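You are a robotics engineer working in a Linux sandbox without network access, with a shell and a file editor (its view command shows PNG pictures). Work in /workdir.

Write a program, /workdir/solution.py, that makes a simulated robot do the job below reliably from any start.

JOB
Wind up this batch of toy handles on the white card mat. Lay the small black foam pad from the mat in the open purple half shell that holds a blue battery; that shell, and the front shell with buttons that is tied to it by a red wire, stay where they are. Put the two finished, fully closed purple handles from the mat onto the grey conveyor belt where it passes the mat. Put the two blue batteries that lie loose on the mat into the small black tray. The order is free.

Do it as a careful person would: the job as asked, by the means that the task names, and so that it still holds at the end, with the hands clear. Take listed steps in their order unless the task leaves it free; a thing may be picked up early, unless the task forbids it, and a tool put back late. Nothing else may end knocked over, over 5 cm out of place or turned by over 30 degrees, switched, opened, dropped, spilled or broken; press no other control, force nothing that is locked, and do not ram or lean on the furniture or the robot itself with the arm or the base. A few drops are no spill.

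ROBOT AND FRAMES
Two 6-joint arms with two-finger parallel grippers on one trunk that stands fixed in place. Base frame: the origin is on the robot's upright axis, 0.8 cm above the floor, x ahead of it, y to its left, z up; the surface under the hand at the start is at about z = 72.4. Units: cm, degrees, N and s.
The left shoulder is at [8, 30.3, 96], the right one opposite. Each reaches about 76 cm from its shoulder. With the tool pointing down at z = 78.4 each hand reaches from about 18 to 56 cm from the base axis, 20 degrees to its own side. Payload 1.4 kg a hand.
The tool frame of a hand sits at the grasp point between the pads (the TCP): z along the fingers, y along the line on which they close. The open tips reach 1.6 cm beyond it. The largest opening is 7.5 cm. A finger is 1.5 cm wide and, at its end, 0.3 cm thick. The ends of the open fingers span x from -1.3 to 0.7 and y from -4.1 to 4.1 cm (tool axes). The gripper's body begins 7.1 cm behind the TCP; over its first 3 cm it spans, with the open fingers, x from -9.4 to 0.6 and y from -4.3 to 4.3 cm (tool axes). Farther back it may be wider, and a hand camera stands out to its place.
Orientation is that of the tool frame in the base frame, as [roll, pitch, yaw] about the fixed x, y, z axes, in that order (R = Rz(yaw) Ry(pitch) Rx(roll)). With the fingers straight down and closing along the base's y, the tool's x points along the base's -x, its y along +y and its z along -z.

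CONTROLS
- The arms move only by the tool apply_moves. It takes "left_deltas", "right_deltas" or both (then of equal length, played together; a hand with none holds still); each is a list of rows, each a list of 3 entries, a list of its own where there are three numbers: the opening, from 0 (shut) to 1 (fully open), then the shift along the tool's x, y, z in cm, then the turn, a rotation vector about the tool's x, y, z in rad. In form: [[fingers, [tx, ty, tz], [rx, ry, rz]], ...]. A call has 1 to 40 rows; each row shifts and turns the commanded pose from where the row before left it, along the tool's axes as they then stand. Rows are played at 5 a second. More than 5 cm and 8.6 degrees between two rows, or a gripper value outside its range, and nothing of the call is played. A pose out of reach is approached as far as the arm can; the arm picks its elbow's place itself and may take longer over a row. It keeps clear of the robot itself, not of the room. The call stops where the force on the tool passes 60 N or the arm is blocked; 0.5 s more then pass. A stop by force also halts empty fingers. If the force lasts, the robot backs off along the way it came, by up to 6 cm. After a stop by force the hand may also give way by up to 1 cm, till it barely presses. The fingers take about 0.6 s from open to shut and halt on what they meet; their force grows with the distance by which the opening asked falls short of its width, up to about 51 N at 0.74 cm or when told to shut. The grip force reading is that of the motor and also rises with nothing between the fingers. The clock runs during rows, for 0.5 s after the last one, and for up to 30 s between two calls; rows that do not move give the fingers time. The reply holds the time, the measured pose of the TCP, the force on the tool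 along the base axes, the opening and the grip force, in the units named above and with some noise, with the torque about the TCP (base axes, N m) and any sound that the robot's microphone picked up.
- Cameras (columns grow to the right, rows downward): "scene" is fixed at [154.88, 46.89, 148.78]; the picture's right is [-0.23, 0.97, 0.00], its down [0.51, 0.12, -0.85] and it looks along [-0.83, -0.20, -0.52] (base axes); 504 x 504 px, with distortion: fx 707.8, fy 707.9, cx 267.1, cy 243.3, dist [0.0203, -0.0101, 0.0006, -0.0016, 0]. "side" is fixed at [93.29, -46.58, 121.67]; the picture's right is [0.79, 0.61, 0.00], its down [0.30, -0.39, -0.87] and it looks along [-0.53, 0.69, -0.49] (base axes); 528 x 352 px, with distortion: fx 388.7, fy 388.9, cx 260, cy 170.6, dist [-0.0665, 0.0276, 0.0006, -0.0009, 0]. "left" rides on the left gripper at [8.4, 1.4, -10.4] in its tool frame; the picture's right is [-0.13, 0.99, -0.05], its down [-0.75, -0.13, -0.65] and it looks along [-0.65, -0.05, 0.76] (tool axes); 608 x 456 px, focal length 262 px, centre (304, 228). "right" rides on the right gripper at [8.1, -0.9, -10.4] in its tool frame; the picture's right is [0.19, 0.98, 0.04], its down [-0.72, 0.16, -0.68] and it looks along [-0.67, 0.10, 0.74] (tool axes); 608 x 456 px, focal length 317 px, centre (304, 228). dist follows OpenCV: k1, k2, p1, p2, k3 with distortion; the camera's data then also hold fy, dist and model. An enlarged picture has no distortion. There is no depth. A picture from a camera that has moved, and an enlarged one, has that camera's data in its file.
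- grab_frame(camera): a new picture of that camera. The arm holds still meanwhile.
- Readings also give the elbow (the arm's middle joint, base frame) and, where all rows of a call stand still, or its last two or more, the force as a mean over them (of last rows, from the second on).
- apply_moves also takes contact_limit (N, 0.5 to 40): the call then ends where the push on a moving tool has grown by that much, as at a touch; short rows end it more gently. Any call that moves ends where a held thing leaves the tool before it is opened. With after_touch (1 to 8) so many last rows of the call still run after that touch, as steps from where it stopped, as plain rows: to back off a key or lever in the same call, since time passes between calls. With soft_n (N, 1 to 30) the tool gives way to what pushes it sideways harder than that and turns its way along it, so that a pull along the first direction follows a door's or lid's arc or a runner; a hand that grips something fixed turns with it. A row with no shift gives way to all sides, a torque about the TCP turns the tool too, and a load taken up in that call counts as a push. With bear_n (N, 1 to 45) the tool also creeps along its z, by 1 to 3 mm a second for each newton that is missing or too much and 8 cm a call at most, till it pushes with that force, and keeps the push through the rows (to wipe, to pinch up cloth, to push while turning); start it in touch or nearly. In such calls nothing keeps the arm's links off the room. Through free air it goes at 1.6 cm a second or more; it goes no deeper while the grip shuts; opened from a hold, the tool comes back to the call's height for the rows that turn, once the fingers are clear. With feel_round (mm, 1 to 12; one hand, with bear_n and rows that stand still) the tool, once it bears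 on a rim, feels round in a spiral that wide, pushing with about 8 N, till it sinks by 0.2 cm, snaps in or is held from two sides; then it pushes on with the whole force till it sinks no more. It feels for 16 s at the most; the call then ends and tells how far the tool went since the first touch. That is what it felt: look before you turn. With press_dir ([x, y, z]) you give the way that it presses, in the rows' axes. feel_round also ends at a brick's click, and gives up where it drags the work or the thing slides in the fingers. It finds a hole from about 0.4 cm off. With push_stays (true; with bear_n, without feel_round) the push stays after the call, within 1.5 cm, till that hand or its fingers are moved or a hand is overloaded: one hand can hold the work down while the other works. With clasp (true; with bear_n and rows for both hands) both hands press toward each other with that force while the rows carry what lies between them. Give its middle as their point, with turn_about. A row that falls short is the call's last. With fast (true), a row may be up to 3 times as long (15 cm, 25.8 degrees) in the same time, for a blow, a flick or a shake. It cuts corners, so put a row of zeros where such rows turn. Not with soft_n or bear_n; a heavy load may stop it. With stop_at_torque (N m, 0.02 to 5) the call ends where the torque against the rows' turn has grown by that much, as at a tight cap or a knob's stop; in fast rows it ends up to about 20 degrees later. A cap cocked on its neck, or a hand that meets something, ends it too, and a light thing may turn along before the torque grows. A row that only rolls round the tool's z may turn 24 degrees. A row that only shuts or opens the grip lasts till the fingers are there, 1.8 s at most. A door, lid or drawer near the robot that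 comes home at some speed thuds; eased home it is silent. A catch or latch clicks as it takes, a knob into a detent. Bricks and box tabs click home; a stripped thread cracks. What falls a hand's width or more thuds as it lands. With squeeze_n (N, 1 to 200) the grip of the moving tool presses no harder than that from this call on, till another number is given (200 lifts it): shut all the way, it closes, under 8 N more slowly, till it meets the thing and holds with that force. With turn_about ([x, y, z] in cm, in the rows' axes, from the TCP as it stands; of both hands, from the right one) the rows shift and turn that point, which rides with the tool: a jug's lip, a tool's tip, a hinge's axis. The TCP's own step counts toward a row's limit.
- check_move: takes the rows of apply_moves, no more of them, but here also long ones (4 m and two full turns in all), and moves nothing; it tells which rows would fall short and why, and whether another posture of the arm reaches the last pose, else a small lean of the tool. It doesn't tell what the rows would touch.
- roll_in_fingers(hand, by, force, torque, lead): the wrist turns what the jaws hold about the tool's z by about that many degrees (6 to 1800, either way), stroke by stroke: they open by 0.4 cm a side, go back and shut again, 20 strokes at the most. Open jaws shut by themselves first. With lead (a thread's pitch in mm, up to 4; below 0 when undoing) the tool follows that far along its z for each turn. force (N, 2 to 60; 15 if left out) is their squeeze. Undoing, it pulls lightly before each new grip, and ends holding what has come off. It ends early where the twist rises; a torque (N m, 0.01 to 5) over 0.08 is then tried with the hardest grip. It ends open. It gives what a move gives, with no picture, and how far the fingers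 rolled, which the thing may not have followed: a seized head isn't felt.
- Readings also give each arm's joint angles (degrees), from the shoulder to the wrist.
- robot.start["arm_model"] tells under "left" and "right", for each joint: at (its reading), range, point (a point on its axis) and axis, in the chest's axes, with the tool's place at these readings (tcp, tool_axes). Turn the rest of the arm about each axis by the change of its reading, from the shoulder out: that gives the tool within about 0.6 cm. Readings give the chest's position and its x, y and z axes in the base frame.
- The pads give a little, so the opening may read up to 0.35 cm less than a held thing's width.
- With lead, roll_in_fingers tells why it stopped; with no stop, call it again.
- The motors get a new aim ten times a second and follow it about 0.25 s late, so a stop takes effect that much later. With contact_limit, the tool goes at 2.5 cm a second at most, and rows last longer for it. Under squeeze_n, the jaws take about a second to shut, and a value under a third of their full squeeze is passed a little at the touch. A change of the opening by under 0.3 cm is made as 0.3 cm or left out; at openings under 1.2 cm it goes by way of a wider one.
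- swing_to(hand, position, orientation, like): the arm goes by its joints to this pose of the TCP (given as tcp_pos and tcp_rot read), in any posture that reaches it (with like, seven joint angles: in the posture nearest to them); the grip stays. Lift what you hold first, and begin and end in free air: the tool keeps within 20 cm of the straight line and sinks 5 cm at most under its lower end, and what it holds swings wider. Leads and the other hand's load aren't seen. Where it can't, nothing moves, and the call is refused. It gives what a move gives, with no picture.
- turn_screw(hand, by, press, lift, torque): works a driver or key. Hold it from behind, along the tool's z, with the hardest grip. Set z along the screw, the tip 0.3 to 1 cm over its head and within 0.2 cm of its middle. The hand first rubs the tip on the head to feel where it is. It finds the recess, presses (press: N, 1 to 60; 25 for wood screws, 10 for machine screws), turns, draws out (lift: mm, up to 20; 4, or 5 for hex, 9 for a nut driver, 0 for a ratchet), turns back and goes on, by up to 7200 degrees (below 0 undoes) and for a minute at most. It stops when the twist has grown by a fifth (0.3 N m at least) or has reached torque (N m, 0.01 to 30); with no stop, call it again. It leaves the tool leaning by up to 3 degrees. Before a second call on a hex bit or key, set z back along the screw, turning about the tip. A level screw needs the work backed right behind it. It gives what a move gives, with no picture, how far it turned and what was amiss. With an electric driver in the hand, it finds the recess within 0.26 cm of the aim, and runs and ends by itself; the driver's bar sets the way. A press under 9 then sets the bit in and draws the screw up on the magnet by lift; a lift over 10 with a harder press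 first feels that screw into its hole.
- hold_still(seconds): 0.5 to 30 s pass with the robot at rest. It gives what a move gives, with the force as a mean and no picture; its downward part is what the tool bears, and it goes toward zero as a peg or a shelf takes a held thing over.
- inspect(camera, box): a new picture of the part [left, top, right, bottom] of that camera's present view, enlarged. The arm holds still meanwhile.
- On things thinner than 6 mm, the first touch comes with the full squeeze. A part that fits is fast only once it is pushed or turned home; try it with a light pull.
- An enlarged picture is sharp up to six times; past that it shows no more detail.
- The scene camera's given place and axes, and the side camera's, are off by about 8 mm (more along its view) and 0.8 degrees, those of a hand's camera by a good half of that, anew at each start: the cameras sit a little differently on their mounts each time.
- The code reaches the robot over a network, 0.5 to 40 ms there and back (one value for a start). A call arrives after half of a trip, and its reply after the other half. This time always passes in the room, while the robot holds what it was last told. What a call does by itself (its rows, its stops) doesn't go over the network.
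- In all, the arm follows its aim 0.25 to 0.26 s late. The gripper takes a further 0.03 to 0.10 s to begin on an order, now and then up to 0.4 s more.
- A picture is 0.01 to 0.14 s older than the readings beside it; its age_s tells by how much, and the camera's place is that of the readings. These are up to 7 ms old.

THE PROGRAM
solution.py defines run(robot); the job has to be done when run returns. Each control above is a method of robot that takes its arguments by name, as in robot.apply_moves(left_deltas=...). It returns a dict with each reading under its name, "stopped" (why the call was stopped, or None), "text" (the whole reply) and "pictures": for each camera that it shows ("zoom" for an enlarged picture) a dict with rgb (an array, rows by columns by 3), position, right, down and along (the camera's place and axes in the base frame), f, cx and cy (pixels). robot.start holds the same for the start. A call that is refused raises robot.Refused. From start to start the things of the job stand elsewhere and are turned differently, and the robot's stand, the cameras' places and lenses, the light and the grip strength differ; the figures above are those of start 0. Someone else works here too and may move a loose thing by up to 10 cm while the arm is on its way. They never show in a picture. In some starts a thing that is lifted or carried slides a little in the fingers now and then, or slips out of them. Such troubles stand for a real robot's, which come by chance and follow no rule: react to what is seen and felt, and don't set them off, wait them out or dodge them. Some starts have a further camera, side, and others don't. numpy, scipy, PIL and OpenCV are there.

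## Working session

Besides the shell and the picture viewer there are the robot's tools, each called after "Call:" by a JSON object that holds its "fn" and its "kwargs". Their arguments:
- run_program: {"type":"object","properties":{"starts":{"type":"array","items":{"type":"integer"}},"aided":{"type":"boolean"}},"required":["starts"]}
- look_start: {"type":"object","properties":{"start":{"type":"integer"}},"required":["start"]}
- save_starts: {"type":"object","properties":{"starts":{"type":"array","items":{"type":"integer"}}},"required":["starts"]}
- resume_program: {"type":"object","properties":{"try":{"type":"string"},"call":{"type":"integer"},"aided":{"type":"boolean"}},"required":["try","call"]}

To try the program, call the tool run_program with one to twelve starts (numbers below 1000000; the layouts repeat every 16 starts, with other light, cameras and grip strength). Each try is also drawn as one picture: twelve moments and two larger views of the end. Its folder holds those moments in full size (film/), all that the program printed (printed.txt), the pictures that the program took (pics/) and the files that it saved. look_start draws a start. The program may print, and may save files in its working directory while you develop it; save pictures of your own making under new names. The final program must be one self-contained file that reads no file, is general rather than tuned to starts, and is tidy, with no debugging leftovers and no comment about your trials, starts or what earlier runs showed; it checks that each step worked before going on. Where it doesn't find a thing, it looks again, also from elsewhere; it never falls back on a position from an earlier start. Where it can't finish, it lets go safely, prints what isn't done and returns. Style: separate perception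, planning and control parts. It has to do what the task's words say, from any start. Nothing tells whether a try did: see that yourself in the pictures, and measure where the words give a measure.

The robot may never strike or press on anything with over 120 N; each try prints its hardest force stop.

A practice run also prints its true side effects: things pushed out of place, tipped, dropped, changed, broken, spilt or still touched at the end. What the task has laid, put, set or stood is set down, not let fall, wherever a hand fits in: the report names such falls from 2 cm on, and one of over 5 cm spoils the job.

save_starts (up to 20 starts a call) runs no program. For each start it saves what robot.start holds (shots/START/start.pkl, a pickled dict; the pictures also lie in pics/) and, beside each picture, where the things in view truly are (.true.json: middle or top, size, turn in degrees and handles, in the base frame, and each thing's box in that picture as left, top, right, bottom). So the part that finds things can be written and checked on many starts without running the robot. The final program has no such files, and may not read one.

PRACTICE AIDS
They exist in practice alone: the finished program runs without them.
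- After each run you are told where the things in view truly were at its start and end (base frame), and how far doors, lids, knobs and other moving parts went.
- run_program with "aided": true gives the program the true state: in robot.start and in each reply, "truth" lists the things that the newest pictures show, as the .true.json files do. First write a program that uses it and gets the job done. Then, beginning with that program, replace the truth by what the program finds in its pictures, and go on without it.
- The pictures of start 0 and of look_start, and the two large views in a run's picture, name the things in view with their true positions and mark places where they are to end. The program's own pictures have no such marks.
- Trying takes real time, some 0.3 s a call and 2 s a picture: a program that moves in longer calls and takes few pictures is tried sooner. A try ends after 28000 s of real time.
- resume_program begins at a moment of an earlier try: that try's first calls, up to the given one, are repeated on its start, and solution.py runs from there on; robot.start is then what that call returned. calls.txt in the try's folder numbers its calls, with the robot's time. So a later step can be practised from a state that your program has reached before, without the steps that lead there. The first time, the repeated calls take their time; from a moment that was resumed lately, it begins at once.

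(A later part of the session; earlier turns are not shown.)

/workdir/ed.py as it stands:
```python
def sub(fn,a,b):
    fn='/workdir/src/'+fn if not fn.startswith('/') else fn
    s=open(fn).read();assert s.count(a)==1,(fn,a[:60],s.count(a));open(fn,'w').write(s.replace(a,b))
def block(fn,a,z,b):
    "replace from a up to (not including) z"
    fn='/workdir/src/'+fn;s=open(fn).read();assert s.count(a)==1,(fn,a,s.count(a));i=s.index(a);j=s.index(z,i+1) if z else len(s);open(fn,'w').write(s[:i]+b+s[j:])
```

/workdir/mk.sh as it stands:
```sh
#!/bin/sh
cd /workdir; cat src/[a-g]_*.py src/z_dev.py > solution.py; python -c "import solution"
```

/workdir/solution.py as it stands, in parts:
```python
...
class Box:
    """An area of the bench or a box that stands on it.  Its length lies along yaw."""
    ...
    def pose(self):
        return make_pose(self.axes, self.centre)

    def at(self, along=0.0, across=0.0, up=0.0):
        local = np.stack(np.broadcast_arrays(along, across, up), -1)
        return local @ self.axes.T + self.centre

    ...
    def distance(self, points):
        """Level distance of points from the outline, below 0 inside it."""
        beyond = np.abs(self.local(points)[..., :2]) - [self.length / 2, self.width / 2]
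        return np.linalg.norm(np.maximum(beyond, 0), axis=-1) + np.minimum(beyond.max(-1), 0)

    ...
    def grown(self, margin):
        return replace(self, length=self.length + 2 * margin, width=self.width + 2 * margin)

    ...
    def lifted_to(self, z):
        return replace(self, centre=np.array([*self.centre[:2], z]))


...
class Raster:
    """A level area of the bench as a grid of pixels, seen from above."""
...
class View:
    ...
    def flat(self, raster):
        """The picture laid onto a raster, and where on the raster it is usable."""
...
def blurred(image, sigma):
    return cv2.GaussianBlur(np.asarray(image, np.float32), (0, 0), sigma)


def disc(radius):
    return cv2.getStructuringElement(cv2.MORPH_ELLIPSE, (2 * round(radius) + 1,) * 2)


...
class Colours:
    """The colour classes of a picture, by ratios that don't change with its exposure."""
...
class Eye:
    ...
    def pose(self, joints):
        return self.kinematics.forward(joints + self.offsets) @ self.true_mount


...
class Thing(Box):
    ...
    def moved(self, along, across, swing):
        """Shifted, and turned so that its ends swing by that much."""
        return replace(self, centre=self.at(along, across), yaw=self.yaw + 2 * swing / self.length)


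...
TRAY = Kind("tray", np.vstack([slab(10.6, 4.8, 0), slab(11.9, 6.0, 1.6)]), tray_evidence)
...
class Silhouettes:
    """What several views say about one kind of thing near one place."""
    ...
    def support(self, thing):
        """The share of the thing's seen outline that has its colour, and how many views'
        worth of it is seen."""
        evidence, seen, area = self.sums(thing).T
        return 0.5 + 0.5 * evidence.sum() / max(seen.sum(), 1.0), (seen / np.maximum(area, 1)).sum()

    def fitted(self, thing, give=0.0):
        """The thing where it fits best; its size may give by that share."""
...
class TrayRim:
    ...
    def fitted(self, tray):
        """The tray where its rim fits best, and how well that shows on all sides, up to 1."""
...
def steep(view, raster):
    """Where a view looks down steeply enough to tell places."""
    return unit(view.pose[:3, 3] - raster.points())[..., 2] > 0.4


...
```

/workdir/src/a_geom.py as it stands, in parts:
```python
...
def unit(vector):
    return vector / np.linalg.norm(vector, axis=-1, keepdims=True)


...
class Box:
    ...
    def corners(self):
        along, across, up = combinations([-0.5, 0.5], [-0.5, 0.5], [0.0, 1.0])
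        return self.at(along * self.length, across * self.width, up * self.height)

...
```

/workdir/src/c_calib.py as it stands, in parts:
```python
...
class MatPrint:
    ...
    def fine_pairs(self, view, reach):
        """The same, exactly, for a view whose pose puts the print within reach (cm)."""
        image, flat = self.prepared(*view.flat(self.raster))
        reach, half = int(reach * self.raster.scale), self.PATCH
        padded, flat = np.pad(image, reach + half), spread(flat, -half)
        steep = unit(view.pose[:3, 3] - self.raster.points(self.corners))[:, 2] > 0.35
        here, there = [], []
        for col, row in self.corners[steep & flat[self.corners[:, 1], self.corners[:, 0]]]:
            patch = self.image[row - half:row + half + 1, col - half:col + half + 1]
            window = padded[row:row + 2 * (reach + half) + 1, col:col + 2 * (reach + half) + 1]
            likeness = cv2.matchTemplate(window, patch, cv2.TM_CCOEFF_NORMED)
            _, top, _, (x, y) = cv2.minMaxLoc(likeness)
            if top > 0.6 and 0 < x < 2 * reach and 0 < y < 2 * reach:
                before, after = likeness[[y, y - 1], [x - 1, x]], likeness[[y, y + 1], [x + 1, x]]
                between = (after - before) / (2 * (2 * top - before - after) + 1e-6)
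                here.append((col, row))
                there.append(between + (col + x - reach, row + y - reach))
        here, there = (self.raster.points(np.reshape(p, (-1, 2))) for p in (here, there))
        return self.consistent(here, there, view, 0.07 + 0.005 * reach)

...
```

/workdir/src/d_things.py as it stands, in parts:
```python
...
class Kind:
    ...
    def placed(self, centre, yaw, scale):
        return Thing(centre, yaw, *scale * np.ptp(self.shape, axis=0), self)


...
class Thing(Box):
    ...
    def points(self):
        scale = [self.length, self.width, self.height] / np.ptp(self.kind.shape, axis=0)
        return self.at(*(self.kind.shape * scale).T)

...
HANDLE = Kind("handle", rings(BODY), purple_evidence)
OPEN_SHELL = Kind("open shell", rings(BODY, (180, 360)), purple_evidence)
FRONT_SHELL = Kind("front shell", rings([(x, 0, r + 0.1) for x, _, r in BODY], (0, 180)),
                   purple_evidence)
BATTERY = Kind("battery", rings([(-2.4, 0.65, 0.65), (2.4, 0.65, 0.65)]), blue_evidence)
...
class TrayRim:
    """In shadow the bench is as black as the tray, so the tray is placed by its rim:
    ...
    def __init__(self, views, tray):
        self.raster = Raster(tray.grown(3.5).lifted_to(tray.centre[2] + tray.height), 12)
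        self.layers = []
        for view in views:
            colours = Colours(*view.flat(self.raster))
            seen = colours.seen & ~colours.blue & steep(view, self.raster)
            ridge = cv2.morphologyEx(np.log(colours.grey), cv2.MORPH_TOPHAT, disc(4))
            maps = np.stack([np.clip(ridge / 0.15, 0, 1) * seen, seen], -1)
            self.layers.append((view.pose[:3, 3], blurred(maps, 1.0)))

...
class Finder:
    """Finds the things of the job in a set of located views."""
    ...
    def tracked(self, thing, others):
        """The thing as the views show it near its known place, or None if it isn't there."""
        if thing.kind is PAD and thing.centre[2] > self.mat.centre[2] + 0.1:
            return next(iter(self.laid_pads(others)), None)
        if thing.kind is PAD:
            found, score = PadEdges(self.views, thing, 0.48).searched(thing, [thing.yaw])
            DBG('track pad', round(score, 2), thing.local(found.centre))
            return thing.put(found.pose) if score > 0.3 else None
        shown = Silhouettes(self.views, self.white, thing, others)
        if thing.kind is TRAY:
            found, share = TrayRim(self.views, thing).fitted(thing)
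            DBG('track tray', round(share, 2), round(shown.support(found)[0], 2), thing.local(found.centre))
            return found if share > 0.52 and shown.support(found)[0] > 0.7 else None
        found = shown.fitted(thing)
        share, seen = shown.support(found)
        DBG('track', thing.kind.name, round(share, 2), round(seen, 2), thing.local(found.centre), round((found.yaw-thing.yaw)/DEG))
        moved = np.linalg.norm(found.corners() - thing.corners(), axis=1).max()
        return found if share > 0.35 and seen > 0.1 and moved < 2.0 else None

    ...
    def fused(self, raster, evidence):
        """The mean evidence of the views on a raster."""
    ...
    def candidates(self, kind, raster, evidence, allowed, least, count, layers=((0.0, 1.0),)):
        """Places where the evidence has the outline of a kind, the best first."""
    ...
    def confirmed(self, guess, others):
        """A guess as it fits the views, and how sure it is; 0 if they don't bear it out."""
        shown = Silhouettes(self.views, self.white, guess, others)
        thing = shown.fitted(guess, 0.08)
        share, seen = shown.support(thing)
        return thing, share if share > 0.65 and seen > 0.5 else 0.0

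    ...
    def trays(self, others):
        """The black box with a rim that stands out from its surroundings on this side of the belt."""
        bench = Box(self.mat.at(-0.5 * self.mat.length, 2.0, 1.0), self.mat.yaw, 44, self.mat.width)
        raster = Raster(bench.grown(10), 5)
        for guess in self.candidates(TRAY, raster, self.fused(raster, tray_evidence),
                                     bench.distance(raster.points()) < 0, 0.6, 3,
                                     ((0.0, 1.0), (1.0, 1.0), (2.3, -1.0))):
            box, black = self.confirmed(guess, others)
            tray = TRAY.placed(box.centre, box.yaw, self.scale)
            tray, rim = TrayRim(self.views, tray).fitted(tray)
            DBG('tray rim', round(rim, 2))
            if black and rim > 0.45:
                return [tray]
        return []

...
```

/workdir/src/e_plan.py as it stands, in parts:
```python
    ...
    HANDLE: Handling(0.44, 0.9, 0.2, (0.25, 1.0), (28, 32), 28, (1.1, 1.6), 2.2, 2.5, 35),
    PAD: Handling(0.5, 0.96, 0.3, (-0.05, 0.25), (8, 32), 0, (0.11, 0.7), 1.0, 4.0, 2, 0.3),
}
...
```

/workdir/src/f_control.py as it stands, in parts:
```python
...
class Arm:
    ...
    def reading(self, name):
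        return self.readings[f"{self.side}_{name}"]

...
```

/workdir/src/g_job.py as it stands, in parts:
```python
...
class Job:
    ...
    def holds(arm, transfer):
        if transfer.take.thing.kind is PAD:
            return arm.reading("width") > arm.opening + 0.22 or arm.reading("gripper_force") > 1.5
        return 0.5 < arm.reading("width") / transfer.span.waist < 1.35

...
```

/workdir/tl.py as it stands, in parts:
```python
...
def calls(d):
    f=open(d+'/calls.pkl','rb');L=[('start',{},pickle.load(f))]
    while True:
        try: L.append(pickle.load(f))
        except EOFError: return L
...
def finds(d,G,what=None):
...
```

View /workdir/view/s.png

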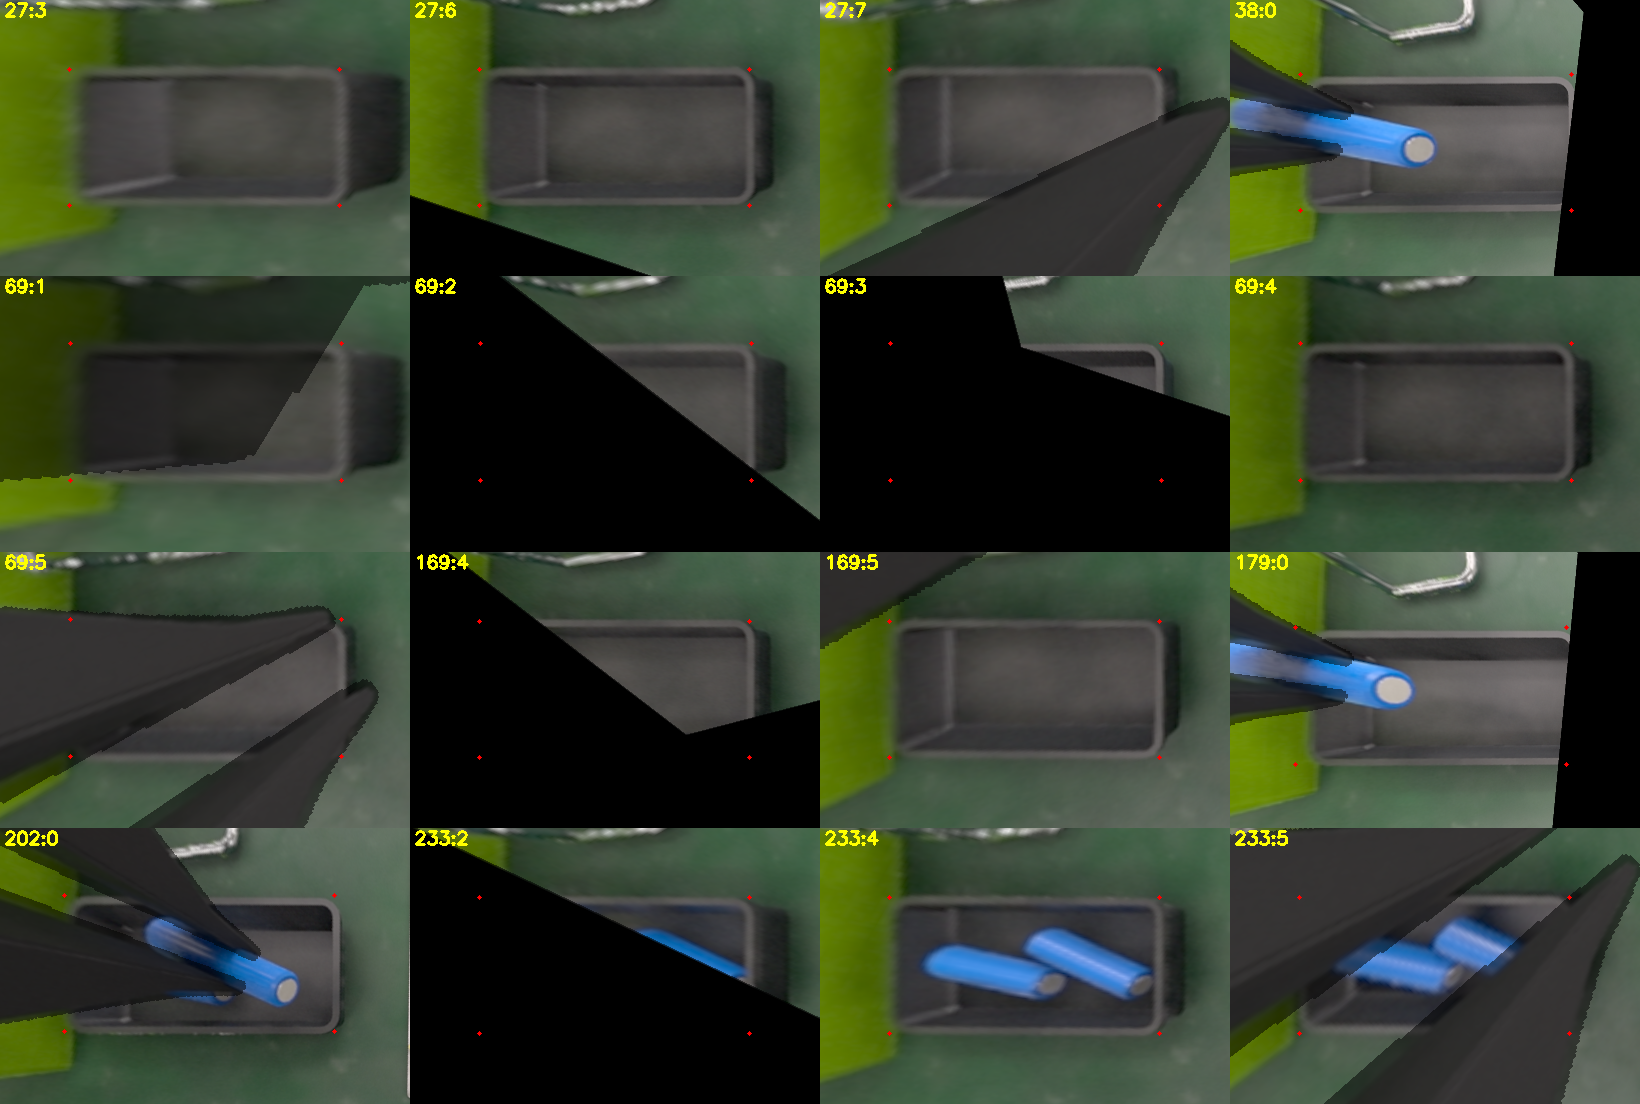

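```bash
cd /workdir && export OMP_NUM_THREADS=1 OPENBLAS_NUM_THREADS=1 && cat > t51.py <<'E'
import sys; from tl import *; import solution as G
from solution import *
class New(TrayRim):
    def __init__(self, views, tray):
        self.raster = Raster(tray.grown(3.5).lifted_to(tray.centre[2] + tray.height), 12)
        self.layers = []
        for view in views:
            rgb, seen = view.flat(self.raster)
            seen = seen & ~Colours(rgb, seen).blue & steep(view, self.raster)
            ridge = cv2.morphologyEx(np.log(blurred(rgb, 0.7).min(-1) + 6), cv2.MORPH_TOPHAT, disc(4))
            maps = np.stack([np.clip(ridge / 0.15, 0, 1) * seen, seen], -1)
            self.layers.append((view.pose[:3, 3], blurred(maps, 1.0)))
for d in sorted(sum([glob.glob(f'runs/{p}*') for p in sys.argv[1:]],[])):
    if not os.path.exists(d+'/finder.pkl'): continue
    out=[];tray=None
    for r in finds(d,G):
        if r.what=='layout':
            T=[t for t in r.things if t.kind is TRAY]; tray=T[0] if T else tray
            if tray is None: continue
            out.append('s%.2f/%.2f'%tuple(C(r.views,tray).fitted(tray)[1] for C in (TrayRim,New)))
        elif r.thing.kind is TRAY:
            t=r.thing;(f0,s0),(f1,s1)=[C(r.views,t).fitted(t) for C in (TrayRim,New)]
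            neg=[]
            for C in (TrayRim,New):
                m=0
                for a,b in ((3,0),(-3,0),(0,2.5),(0,-2.5),(5,0),(-5,0)):
                    u=t.moved(a,b,0);f,s=C(r.views,u).fitted(u)
                    if Silhouettes(r.views,r.white,u,r.things).support(f)[0]>0.7: m=max(m,s)
                neg.append(m)
            out.append('t%.2f/%.2f(d%.1f n%.2f/%.2f)'%(s0,s1,np.linalg.norm(f0.centre-f1.centre),*neg))
    print(d[5:],*out,flush=True)
E
(python t51.py 028 020 > view/a.txt &  python t51.py 024 017 021 > view/b.txt; wait); cat view/a.txt view/b.txt
```

```text
020_start1003 s0.78/0.79 t0.94/0.96(d0.0 n0.36/0.46) t0.88/0.89(d0.0 n0.71/0.73) s0.83/0.85 t0.95/0.95(d0.0 n0.53/0.56) s0.85/0.88
020_start2517 s0.61/0.68 t0.78/0.82(d0.0 n0.63/0.69) t0.82/0.83(d0.0 n0.61/0.62) s0.70/0.69
020_start40961 s0.89/0.91 t0.85/0.86(d0.0 n0.49/0.49) t0.79/0.86(d0.0 n0.00/0.00) s0.92/0.93
020_start777777 s0.89/0.90 t0.91/0.91(d0.0 n0.53/0.55) t0.92/0.93(d0.0 n0.49/0.51) s0.90/0.91
028_start6016 s0.83/0.86 t0.88/0.92(d0.0 n0.00/0.00) t0.86/0.92(d0.0 n0.32/0.57) s0.89/0.91 s0.86/0.88
028_start6017 s0.86/0.89 t0.90/0.93(d0.0 n0.47/0.48) t0.89/0.91(d0.0 n0.65/0.67) s0.80/0.83 s0.85/0.88
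028_start6018 s0.79/0.80 t0.78/0.78(d0.0 n0.58/0.63) t0.85/0.89(d0.0 n0.74/0.78) s0.88/0.88
028_start6019 s0.77/0.80 t0.82/0.85(d0.0 n0.49/0.51) t0.86/0.92(d0.0 n0.45/0.51) s0.88/0.90
028_start6020 s0.76/0.82 t0.92/0.94(d0.0 n0.59/0.65) t0.91/0.93(d0.0 n0.91/0.92) s0.78/0.85
028_start6021 s0.69/0.75 t0.72/0.83(d0.0 n0.51/0.54) t0.75/0.83(d0.0 n0.00/0.54) s0.78/0.82
028_start6022 s0.83/0.87 t0.92/0.93(d0.0 n0.78/0.81) t0.96/0.96(d0.0 n0.74/0.75) s0.86/0.90
028_start6023 s0.57/0.76 t0.45/0.51(d0.0 n0.80/0.84) s0.36/0.72 s0.54/0.61 t0.57/0.51(d0.3 n0.79/0.83) t0.82/0.96(d0.0 n0.68/0.71) s0.53/0.75
017_start26 s0.84/0.86 t0.89/0.90(d0.0 n0.59/0.61) t0.83/0.84(d0.0 n0.40/0.46) s0.89/0.93
017_start28 s0.76/0.81 t0.92/0.93(d0.0 n0.68/0.69) s0.44/0.51 t0.79/0.84(d0.0 n0.67/0.68) t0.90/0.92(d0.0 n0.78/0.81) s0.79/0.86 s0.80/0.86
017_start31 s0.79/0.82 t0.90/0.91(d0.0 n0.51/0.50) t0.90/0.93(d0.0 n0.54/0.55) s0.87/0.89
017_start38 s0.64/0.66 t0.77/0.77(d0.0 n0.42/0.44) t0.90/0.93(d0.0 n0.60/0.61) s0.64/0.67 s0.51/0.57
017_start46 s0.89/0.89 t0.67/0.68(d0.0 n0.56/0.57) t0.92/0.93(d0.0 n0.83/0.84) s0.95/0.95
017_start51 s0.79/0.83 t0.69/0.78(d0.0 n0.48/0.55) t0.77/0.86(d0.0 n0.25/0.53) s0.81/0.86 s0.84/0.88
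021_start114 s0.77/0.80 s0.78/0.79 t0.22/0.22(d0.0 n0.82/0.85) s0.79/0.80 s0.75/0.77 t0.95/0.97(d0.0 n0.60/0.61) s0.83/0.86 s0.74/0.78 t0.86/0.92(d0.0 n0.72/0.78) s0.87/0.90
021_start115 s0.81/0.83 s0.77/0.79 s0.81/0.84 t0.77/0.82(d0.0 n0.36/0.39) s0.84/0.86 s0.83/0.85 s0.85/0.87 s0.84/0.86 s0.83/0.85 s0.85/0.88 s0.86/0.88 t0.76/0.77(d0.0 n0.60/0.60) s0.86/0.89
024_start5000 s0.77/0.81 t0.72/0.75(d0.0 n0.28/0.31) t0.89/0.90(d0.0 n0.79/0.80) s0.87/0.90 s0.85/0.88
024_start5002 s0.74/0.76 t0.81/0.85(d0.0 n0.62/0.65) t0.88/0.89(d0.0 n0.55/0.58) s0.83/0.84
024_start5003 s0.85/0.86 t0.86/0.87(d0.0 n0.43/0.50) t0.90/0.90(d0.0 n0.90/0.92) s0.89/0.91 s0.89/0.91
024_start5005 s0.85/0.86 t0.86/0.87(d0.0 n0.71/0.73) t0.79/0.80(d0.0 n0.41/0.53) s0.87/0.90
024_start5006 s0.86/0.87 t0.71/0.73(d0.0 n0.63/0.64) t0.92/0.94(d0.0 n0.89/0.90) s0.93/0.96 s0.94/0.96 s0.92/0.95
024_start5007 s0.83/0.89 t0.87/0.87(d0.0 n0.67/0.67) t0.92/0.94(d0.0 n0.68/0.71) s0.83/0.89 s0.86/0.92 s0.85/0.90
024_start5012 s0.79/0.81 t0.94/0.95(d0.0 n0.73/0.76) t0.95/0.97(d0.0 n0.87/0.87) s0.79/0.81 s0.89/0.91
024_start5015 s0.60/0.88 t0.80/0.84(d0.2 n0.88/0.89) t0.79/0.87(d0.0 n0.54/0.55) s0.56/0.88
```

```bash
cd /workdir && export OMP_NUM_THREADS=1 OPENBLAS_NUM_THREADS=1 && python - <<'E'
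from ed import *
sub('src/d_things.py','''            colours = Colours(*view.flat(self.raster))
            seen = colours.seen & ~colours.blue & steep(view, self.raster)
            ridge = cv2.morphologyEx(np.log(colours.grey), cv2.MORPH_TOPHAT, disc(4))
''','''            rgb, seen = view.flat(self.raster)
            seen &= ~Colours(rgb, seen).blue & steep(view, self.raster)
            ridge = cv2.morphologyEx(np.log(blurred(rgb, 0.7).min(-1) + 6), cv2.MORPH_TOPHAT, disc(4))
''')
E
./mk.sh; cat > t52.py <<'E'
import sys; from tl import *; import solution as G, types
from solution import *
for d in sorted(sum([glob.glob(f'runs/{p}*') for p in sys.argv[1:]],[])):
    if not os.path.exists(d+'/finder.pkl'): continue
    out=[];tray=None
    for r in finds(d,G,'layout'):
        T=[t for t in r.things if t.kind is TRAY]; tray=T[0] if T else tray
        self=Finder(types.SimpleNamespace(mat=r.mat,white=r.white),r.views)
        others=[t for t in r.things if t.kind in (HANDLE,OPEN_SHELL,FRONT_SHELL,BATTERY)]
        bench = Box(self.mat.at(-0.5 * self.mat.length, 2.0, 1.0), self.mat.yaw, 44, self.mat.width)
        raster = Raster(bench.grown(10), 5);o=[]
        for guess in self.candidates(TRAY, raster, self.fused(raster, tray_evidence), bench.distance(raster.points()) < 0, 0.6, 3, ((0.0, 1.0), (1.0, 1.0), (2.3, -1.0))):
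            box, black = self.confirmed(guess, others)
            t = TRAY.placed(box.centre, box.yaw, self.scale)
            t, rim = TrayRim(self.views, t).fitted(t)
            o.append('%s%.2f/%.2f'%('T' if np.linalg.norm(t.centre-tray.centre)<1.5 else 'F',black,rim))
        out.append(','.join(o))
    print(d[5:],*out,flush=True)
E
(python t52.py 028 020 023 027 > view/a.txt &  python t52.py 024 017 021_start114 > view/b.txt; wait); cat view/a.txt view/b.txt
```

```text
020_start1003 T0.91/0.78 T0.80/0.84 T0.81/0.86
020_start2517 T0.91/0.62 T0.78/0.70,F0.00/0.38
020_start40961 T0.91/0.90 T0.80/0.92,F0.00/0.40
020_start777777 T0.92/0.89 T0.87/0.91,F0.00/0.40
023_start131 T0.97/0.86,F0.77/0.43,F0.00/0.23 T0.96/0.80,F0.77/0.41,F0.77/0.18 T0.86/0.92,F0.78/0.43,F0.00/0.32 T0.82/0.90,F0.79/0.13,F0.78/0.47 T0.83/0.92,F0.00/0.40
027_start5006 T0.94/0.86 T0.78/0.94 T0.79/0.94
028_start6016 T0.81/0.83 T0.77/0.89 T0.83/0.86,F0.00/0.40
028_start6017 T0.97/0.87 T0.89/0.80,F0.00/0.24 T0.89/0.85,F0.00/0.39
028_start6018 T0.94/0.79,F0.67/0.25 T0.86/0.89
028_start6019 T0.96/0.76 T0.89/0.88,F0.00/0.43
028_start6020 T0.93/0.76 T0.80/0.79
028_start6021 T0.97/0.70 T0.81/0.78,F0.00/0.45
028_start6022 T0.94/0.84,F0.00/0.22 T0.84/0.86,F0.00/0.41
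028_start6023 T0.80/0.57 T0.84/0.40 T0.93/0.54 T0.83/0.53
017_start26 T0.96/0.85 T0.80/0.88,F0.00/0.42
017_start28 T0.95/0.83 T0.95/0.85 T0.87/0.83 T0.89/0.83
017_start31 T0.94/0.80 T0.82/0.87
017_start38 T0.86/0.79 T0.77/0.84 T0.76/0.80
017_start46 T0.91/0.80 T0.82/0.87
017_start51 T0.94/0.80,F0.73/0.42 T0.83/0.83 T0.84/0.88,F0.00/0.36
021_start114 T0.94/0.77,F0.00/0.30 T0.94/0.77,F0.00/0.29 T0.94/0.79,F0.00/0.28 T0.95/0.74,F0.00/0.29 T0.89/0.83 T0.87/0.74 T0.87/0.86
024_start5000 T0.94/0.78 T0.87/0.87 T0.88/0.85
024_start5002 T0.95/0.74 T0.83/0.83,F0.00/0.44
024_start5003 T0.96/0.85 T0.78/0.89 T0.82/0.90
024_start5005 T0.91/0.85 T0.82/0.87
024_start5006 T0.93/0.86 T0.79/0.93 T0.78/0.95 T0.79/0.93
024_start5007 T0.94/0.84 T0.84/0.83 T0.87/0.86 T0.85/0.85
024_start5012 T0.92/0.78 T0.80/0.79 T0.80/0.89
024_start5015 T0.92/0.60 T0.85/0.57Traceback (most recent call last):
  File "<stdin>", line 2, in <module>
  File "/workdir/ed.py", line 3, in sub
    s=open(fn).read();assert s.count(a)==1,(fn,a[:60],s.count(a));open(fn,'w').write(s.replace(a,b))
      ~~~~^^^^
FileNotFoundError: [Errno 2] No such file or directory: '/workdir/src/src/d_things.py'
```

```bash
cd /workdir && export OMP_NUM_THREADS=1 OPENBLAS_NUM_THREADS=1 && python - <<'E'
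from ed import *
sub('d_things.py','''            colours = Colours(*view.flat(self.raster))
            seen = colours.seen & ~colours.blue & steep(view, self.raster)
            ridge = cv2.morphologyEx(np.log(colours.grey), cv2.MORPH_TOPHAT, disc(4))
''','''            rgb, seen = view.flat(self.raster)
            seen &= ~Colours(rgb, seen).blue & steep(view, self.raster)
            ridge = cv2.morphologyEx(np.log(blurred(rgb, 0.7).min(-1) + 6), cv2.MORPH_TOPHAT, disc(4))
''')
E
./mk.sh; (python t52.py 028 020 023 > view/a.txt &  python t52.py 024 017 022 > view/b.txt; wait); cat view/a.txt view/b.txt | tr ' ,' '\n\n' > view/c.txt; grep ^T view/c.txt | sort -t/ -k2 | head -8 | xargs; grep ^F view/c.txt | grep -v F0.00 | sort -t/ -k2 | xargs
python - <<'E'
from tl import *
F=[]
for d in sorted(glob.glob('runs/02[048]*')):
    L=calls(d)
    for nm,k,r in L[1:]:
        for s in('left','right'):
            if s+'_deltas' in k and k[s+'_deltas'][-1][0]*7.5>r[s+'_width']-0.12 and k[s+'_deltas'][-1][0]>0.1: F.append(r[s+'_gripper_force'])
print(len(F),np.percentile(F,[50,90,99,99.9,100]))
E
```

```text
T0.93/0.61 T0.91/0.68 T0.78/0.72 T0.84/0.74 T0.83/0.75 T0.80/0.76 T0.95/0.76 T0.97/0.77
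F0.70/0.15 F0.79/0.15 F0.82/0.15 F0.77/0.23 F0.67/0.27 F0.73/0.46 F0.77/0.46 F0.78/0.46 F0.77/0.47 F0.77/0.48 F0.78/0.50
1578 [0.1  0.1  0.52 1.18 1.5 ]
```

```bash
cd /workdir && export OMP_NUM_THREADS=1 OPENBLAS_NUM_THREADS=1 && python - <<'E'
from ed import *
sub('d_things.py','share > 0.52 and shown.support(found)[0] > 0.7','share > 0.45 and shown.support(found)[0] > 0.7')
sub('d_things.py','if black and rim > 0.45','if black and rim > 0.55')
sub('e_plan.py','1.0, 4.0, 2, 0.3)','1.0, 4.0, 2, 0.6)')
sub('g_job.py','arm.reading("gripper_force") > 1.5','arm.reading("gripper_force") > 0.7')
sub('c_calib.py','''                between = (after - before)''','''                fraction = (after - before)''')
sub('c_calib.py','there.append(between + (col','there.append(fraction + (col')
sub('c_calib.py','        steep = unit(view.pose','        overlooked = unit(view.pose')
sub('c_calib.py','self.corners[steep & flat[','self.corners[overlooked & flat[')
E
./mk.sh
```

```text
(no output)
```

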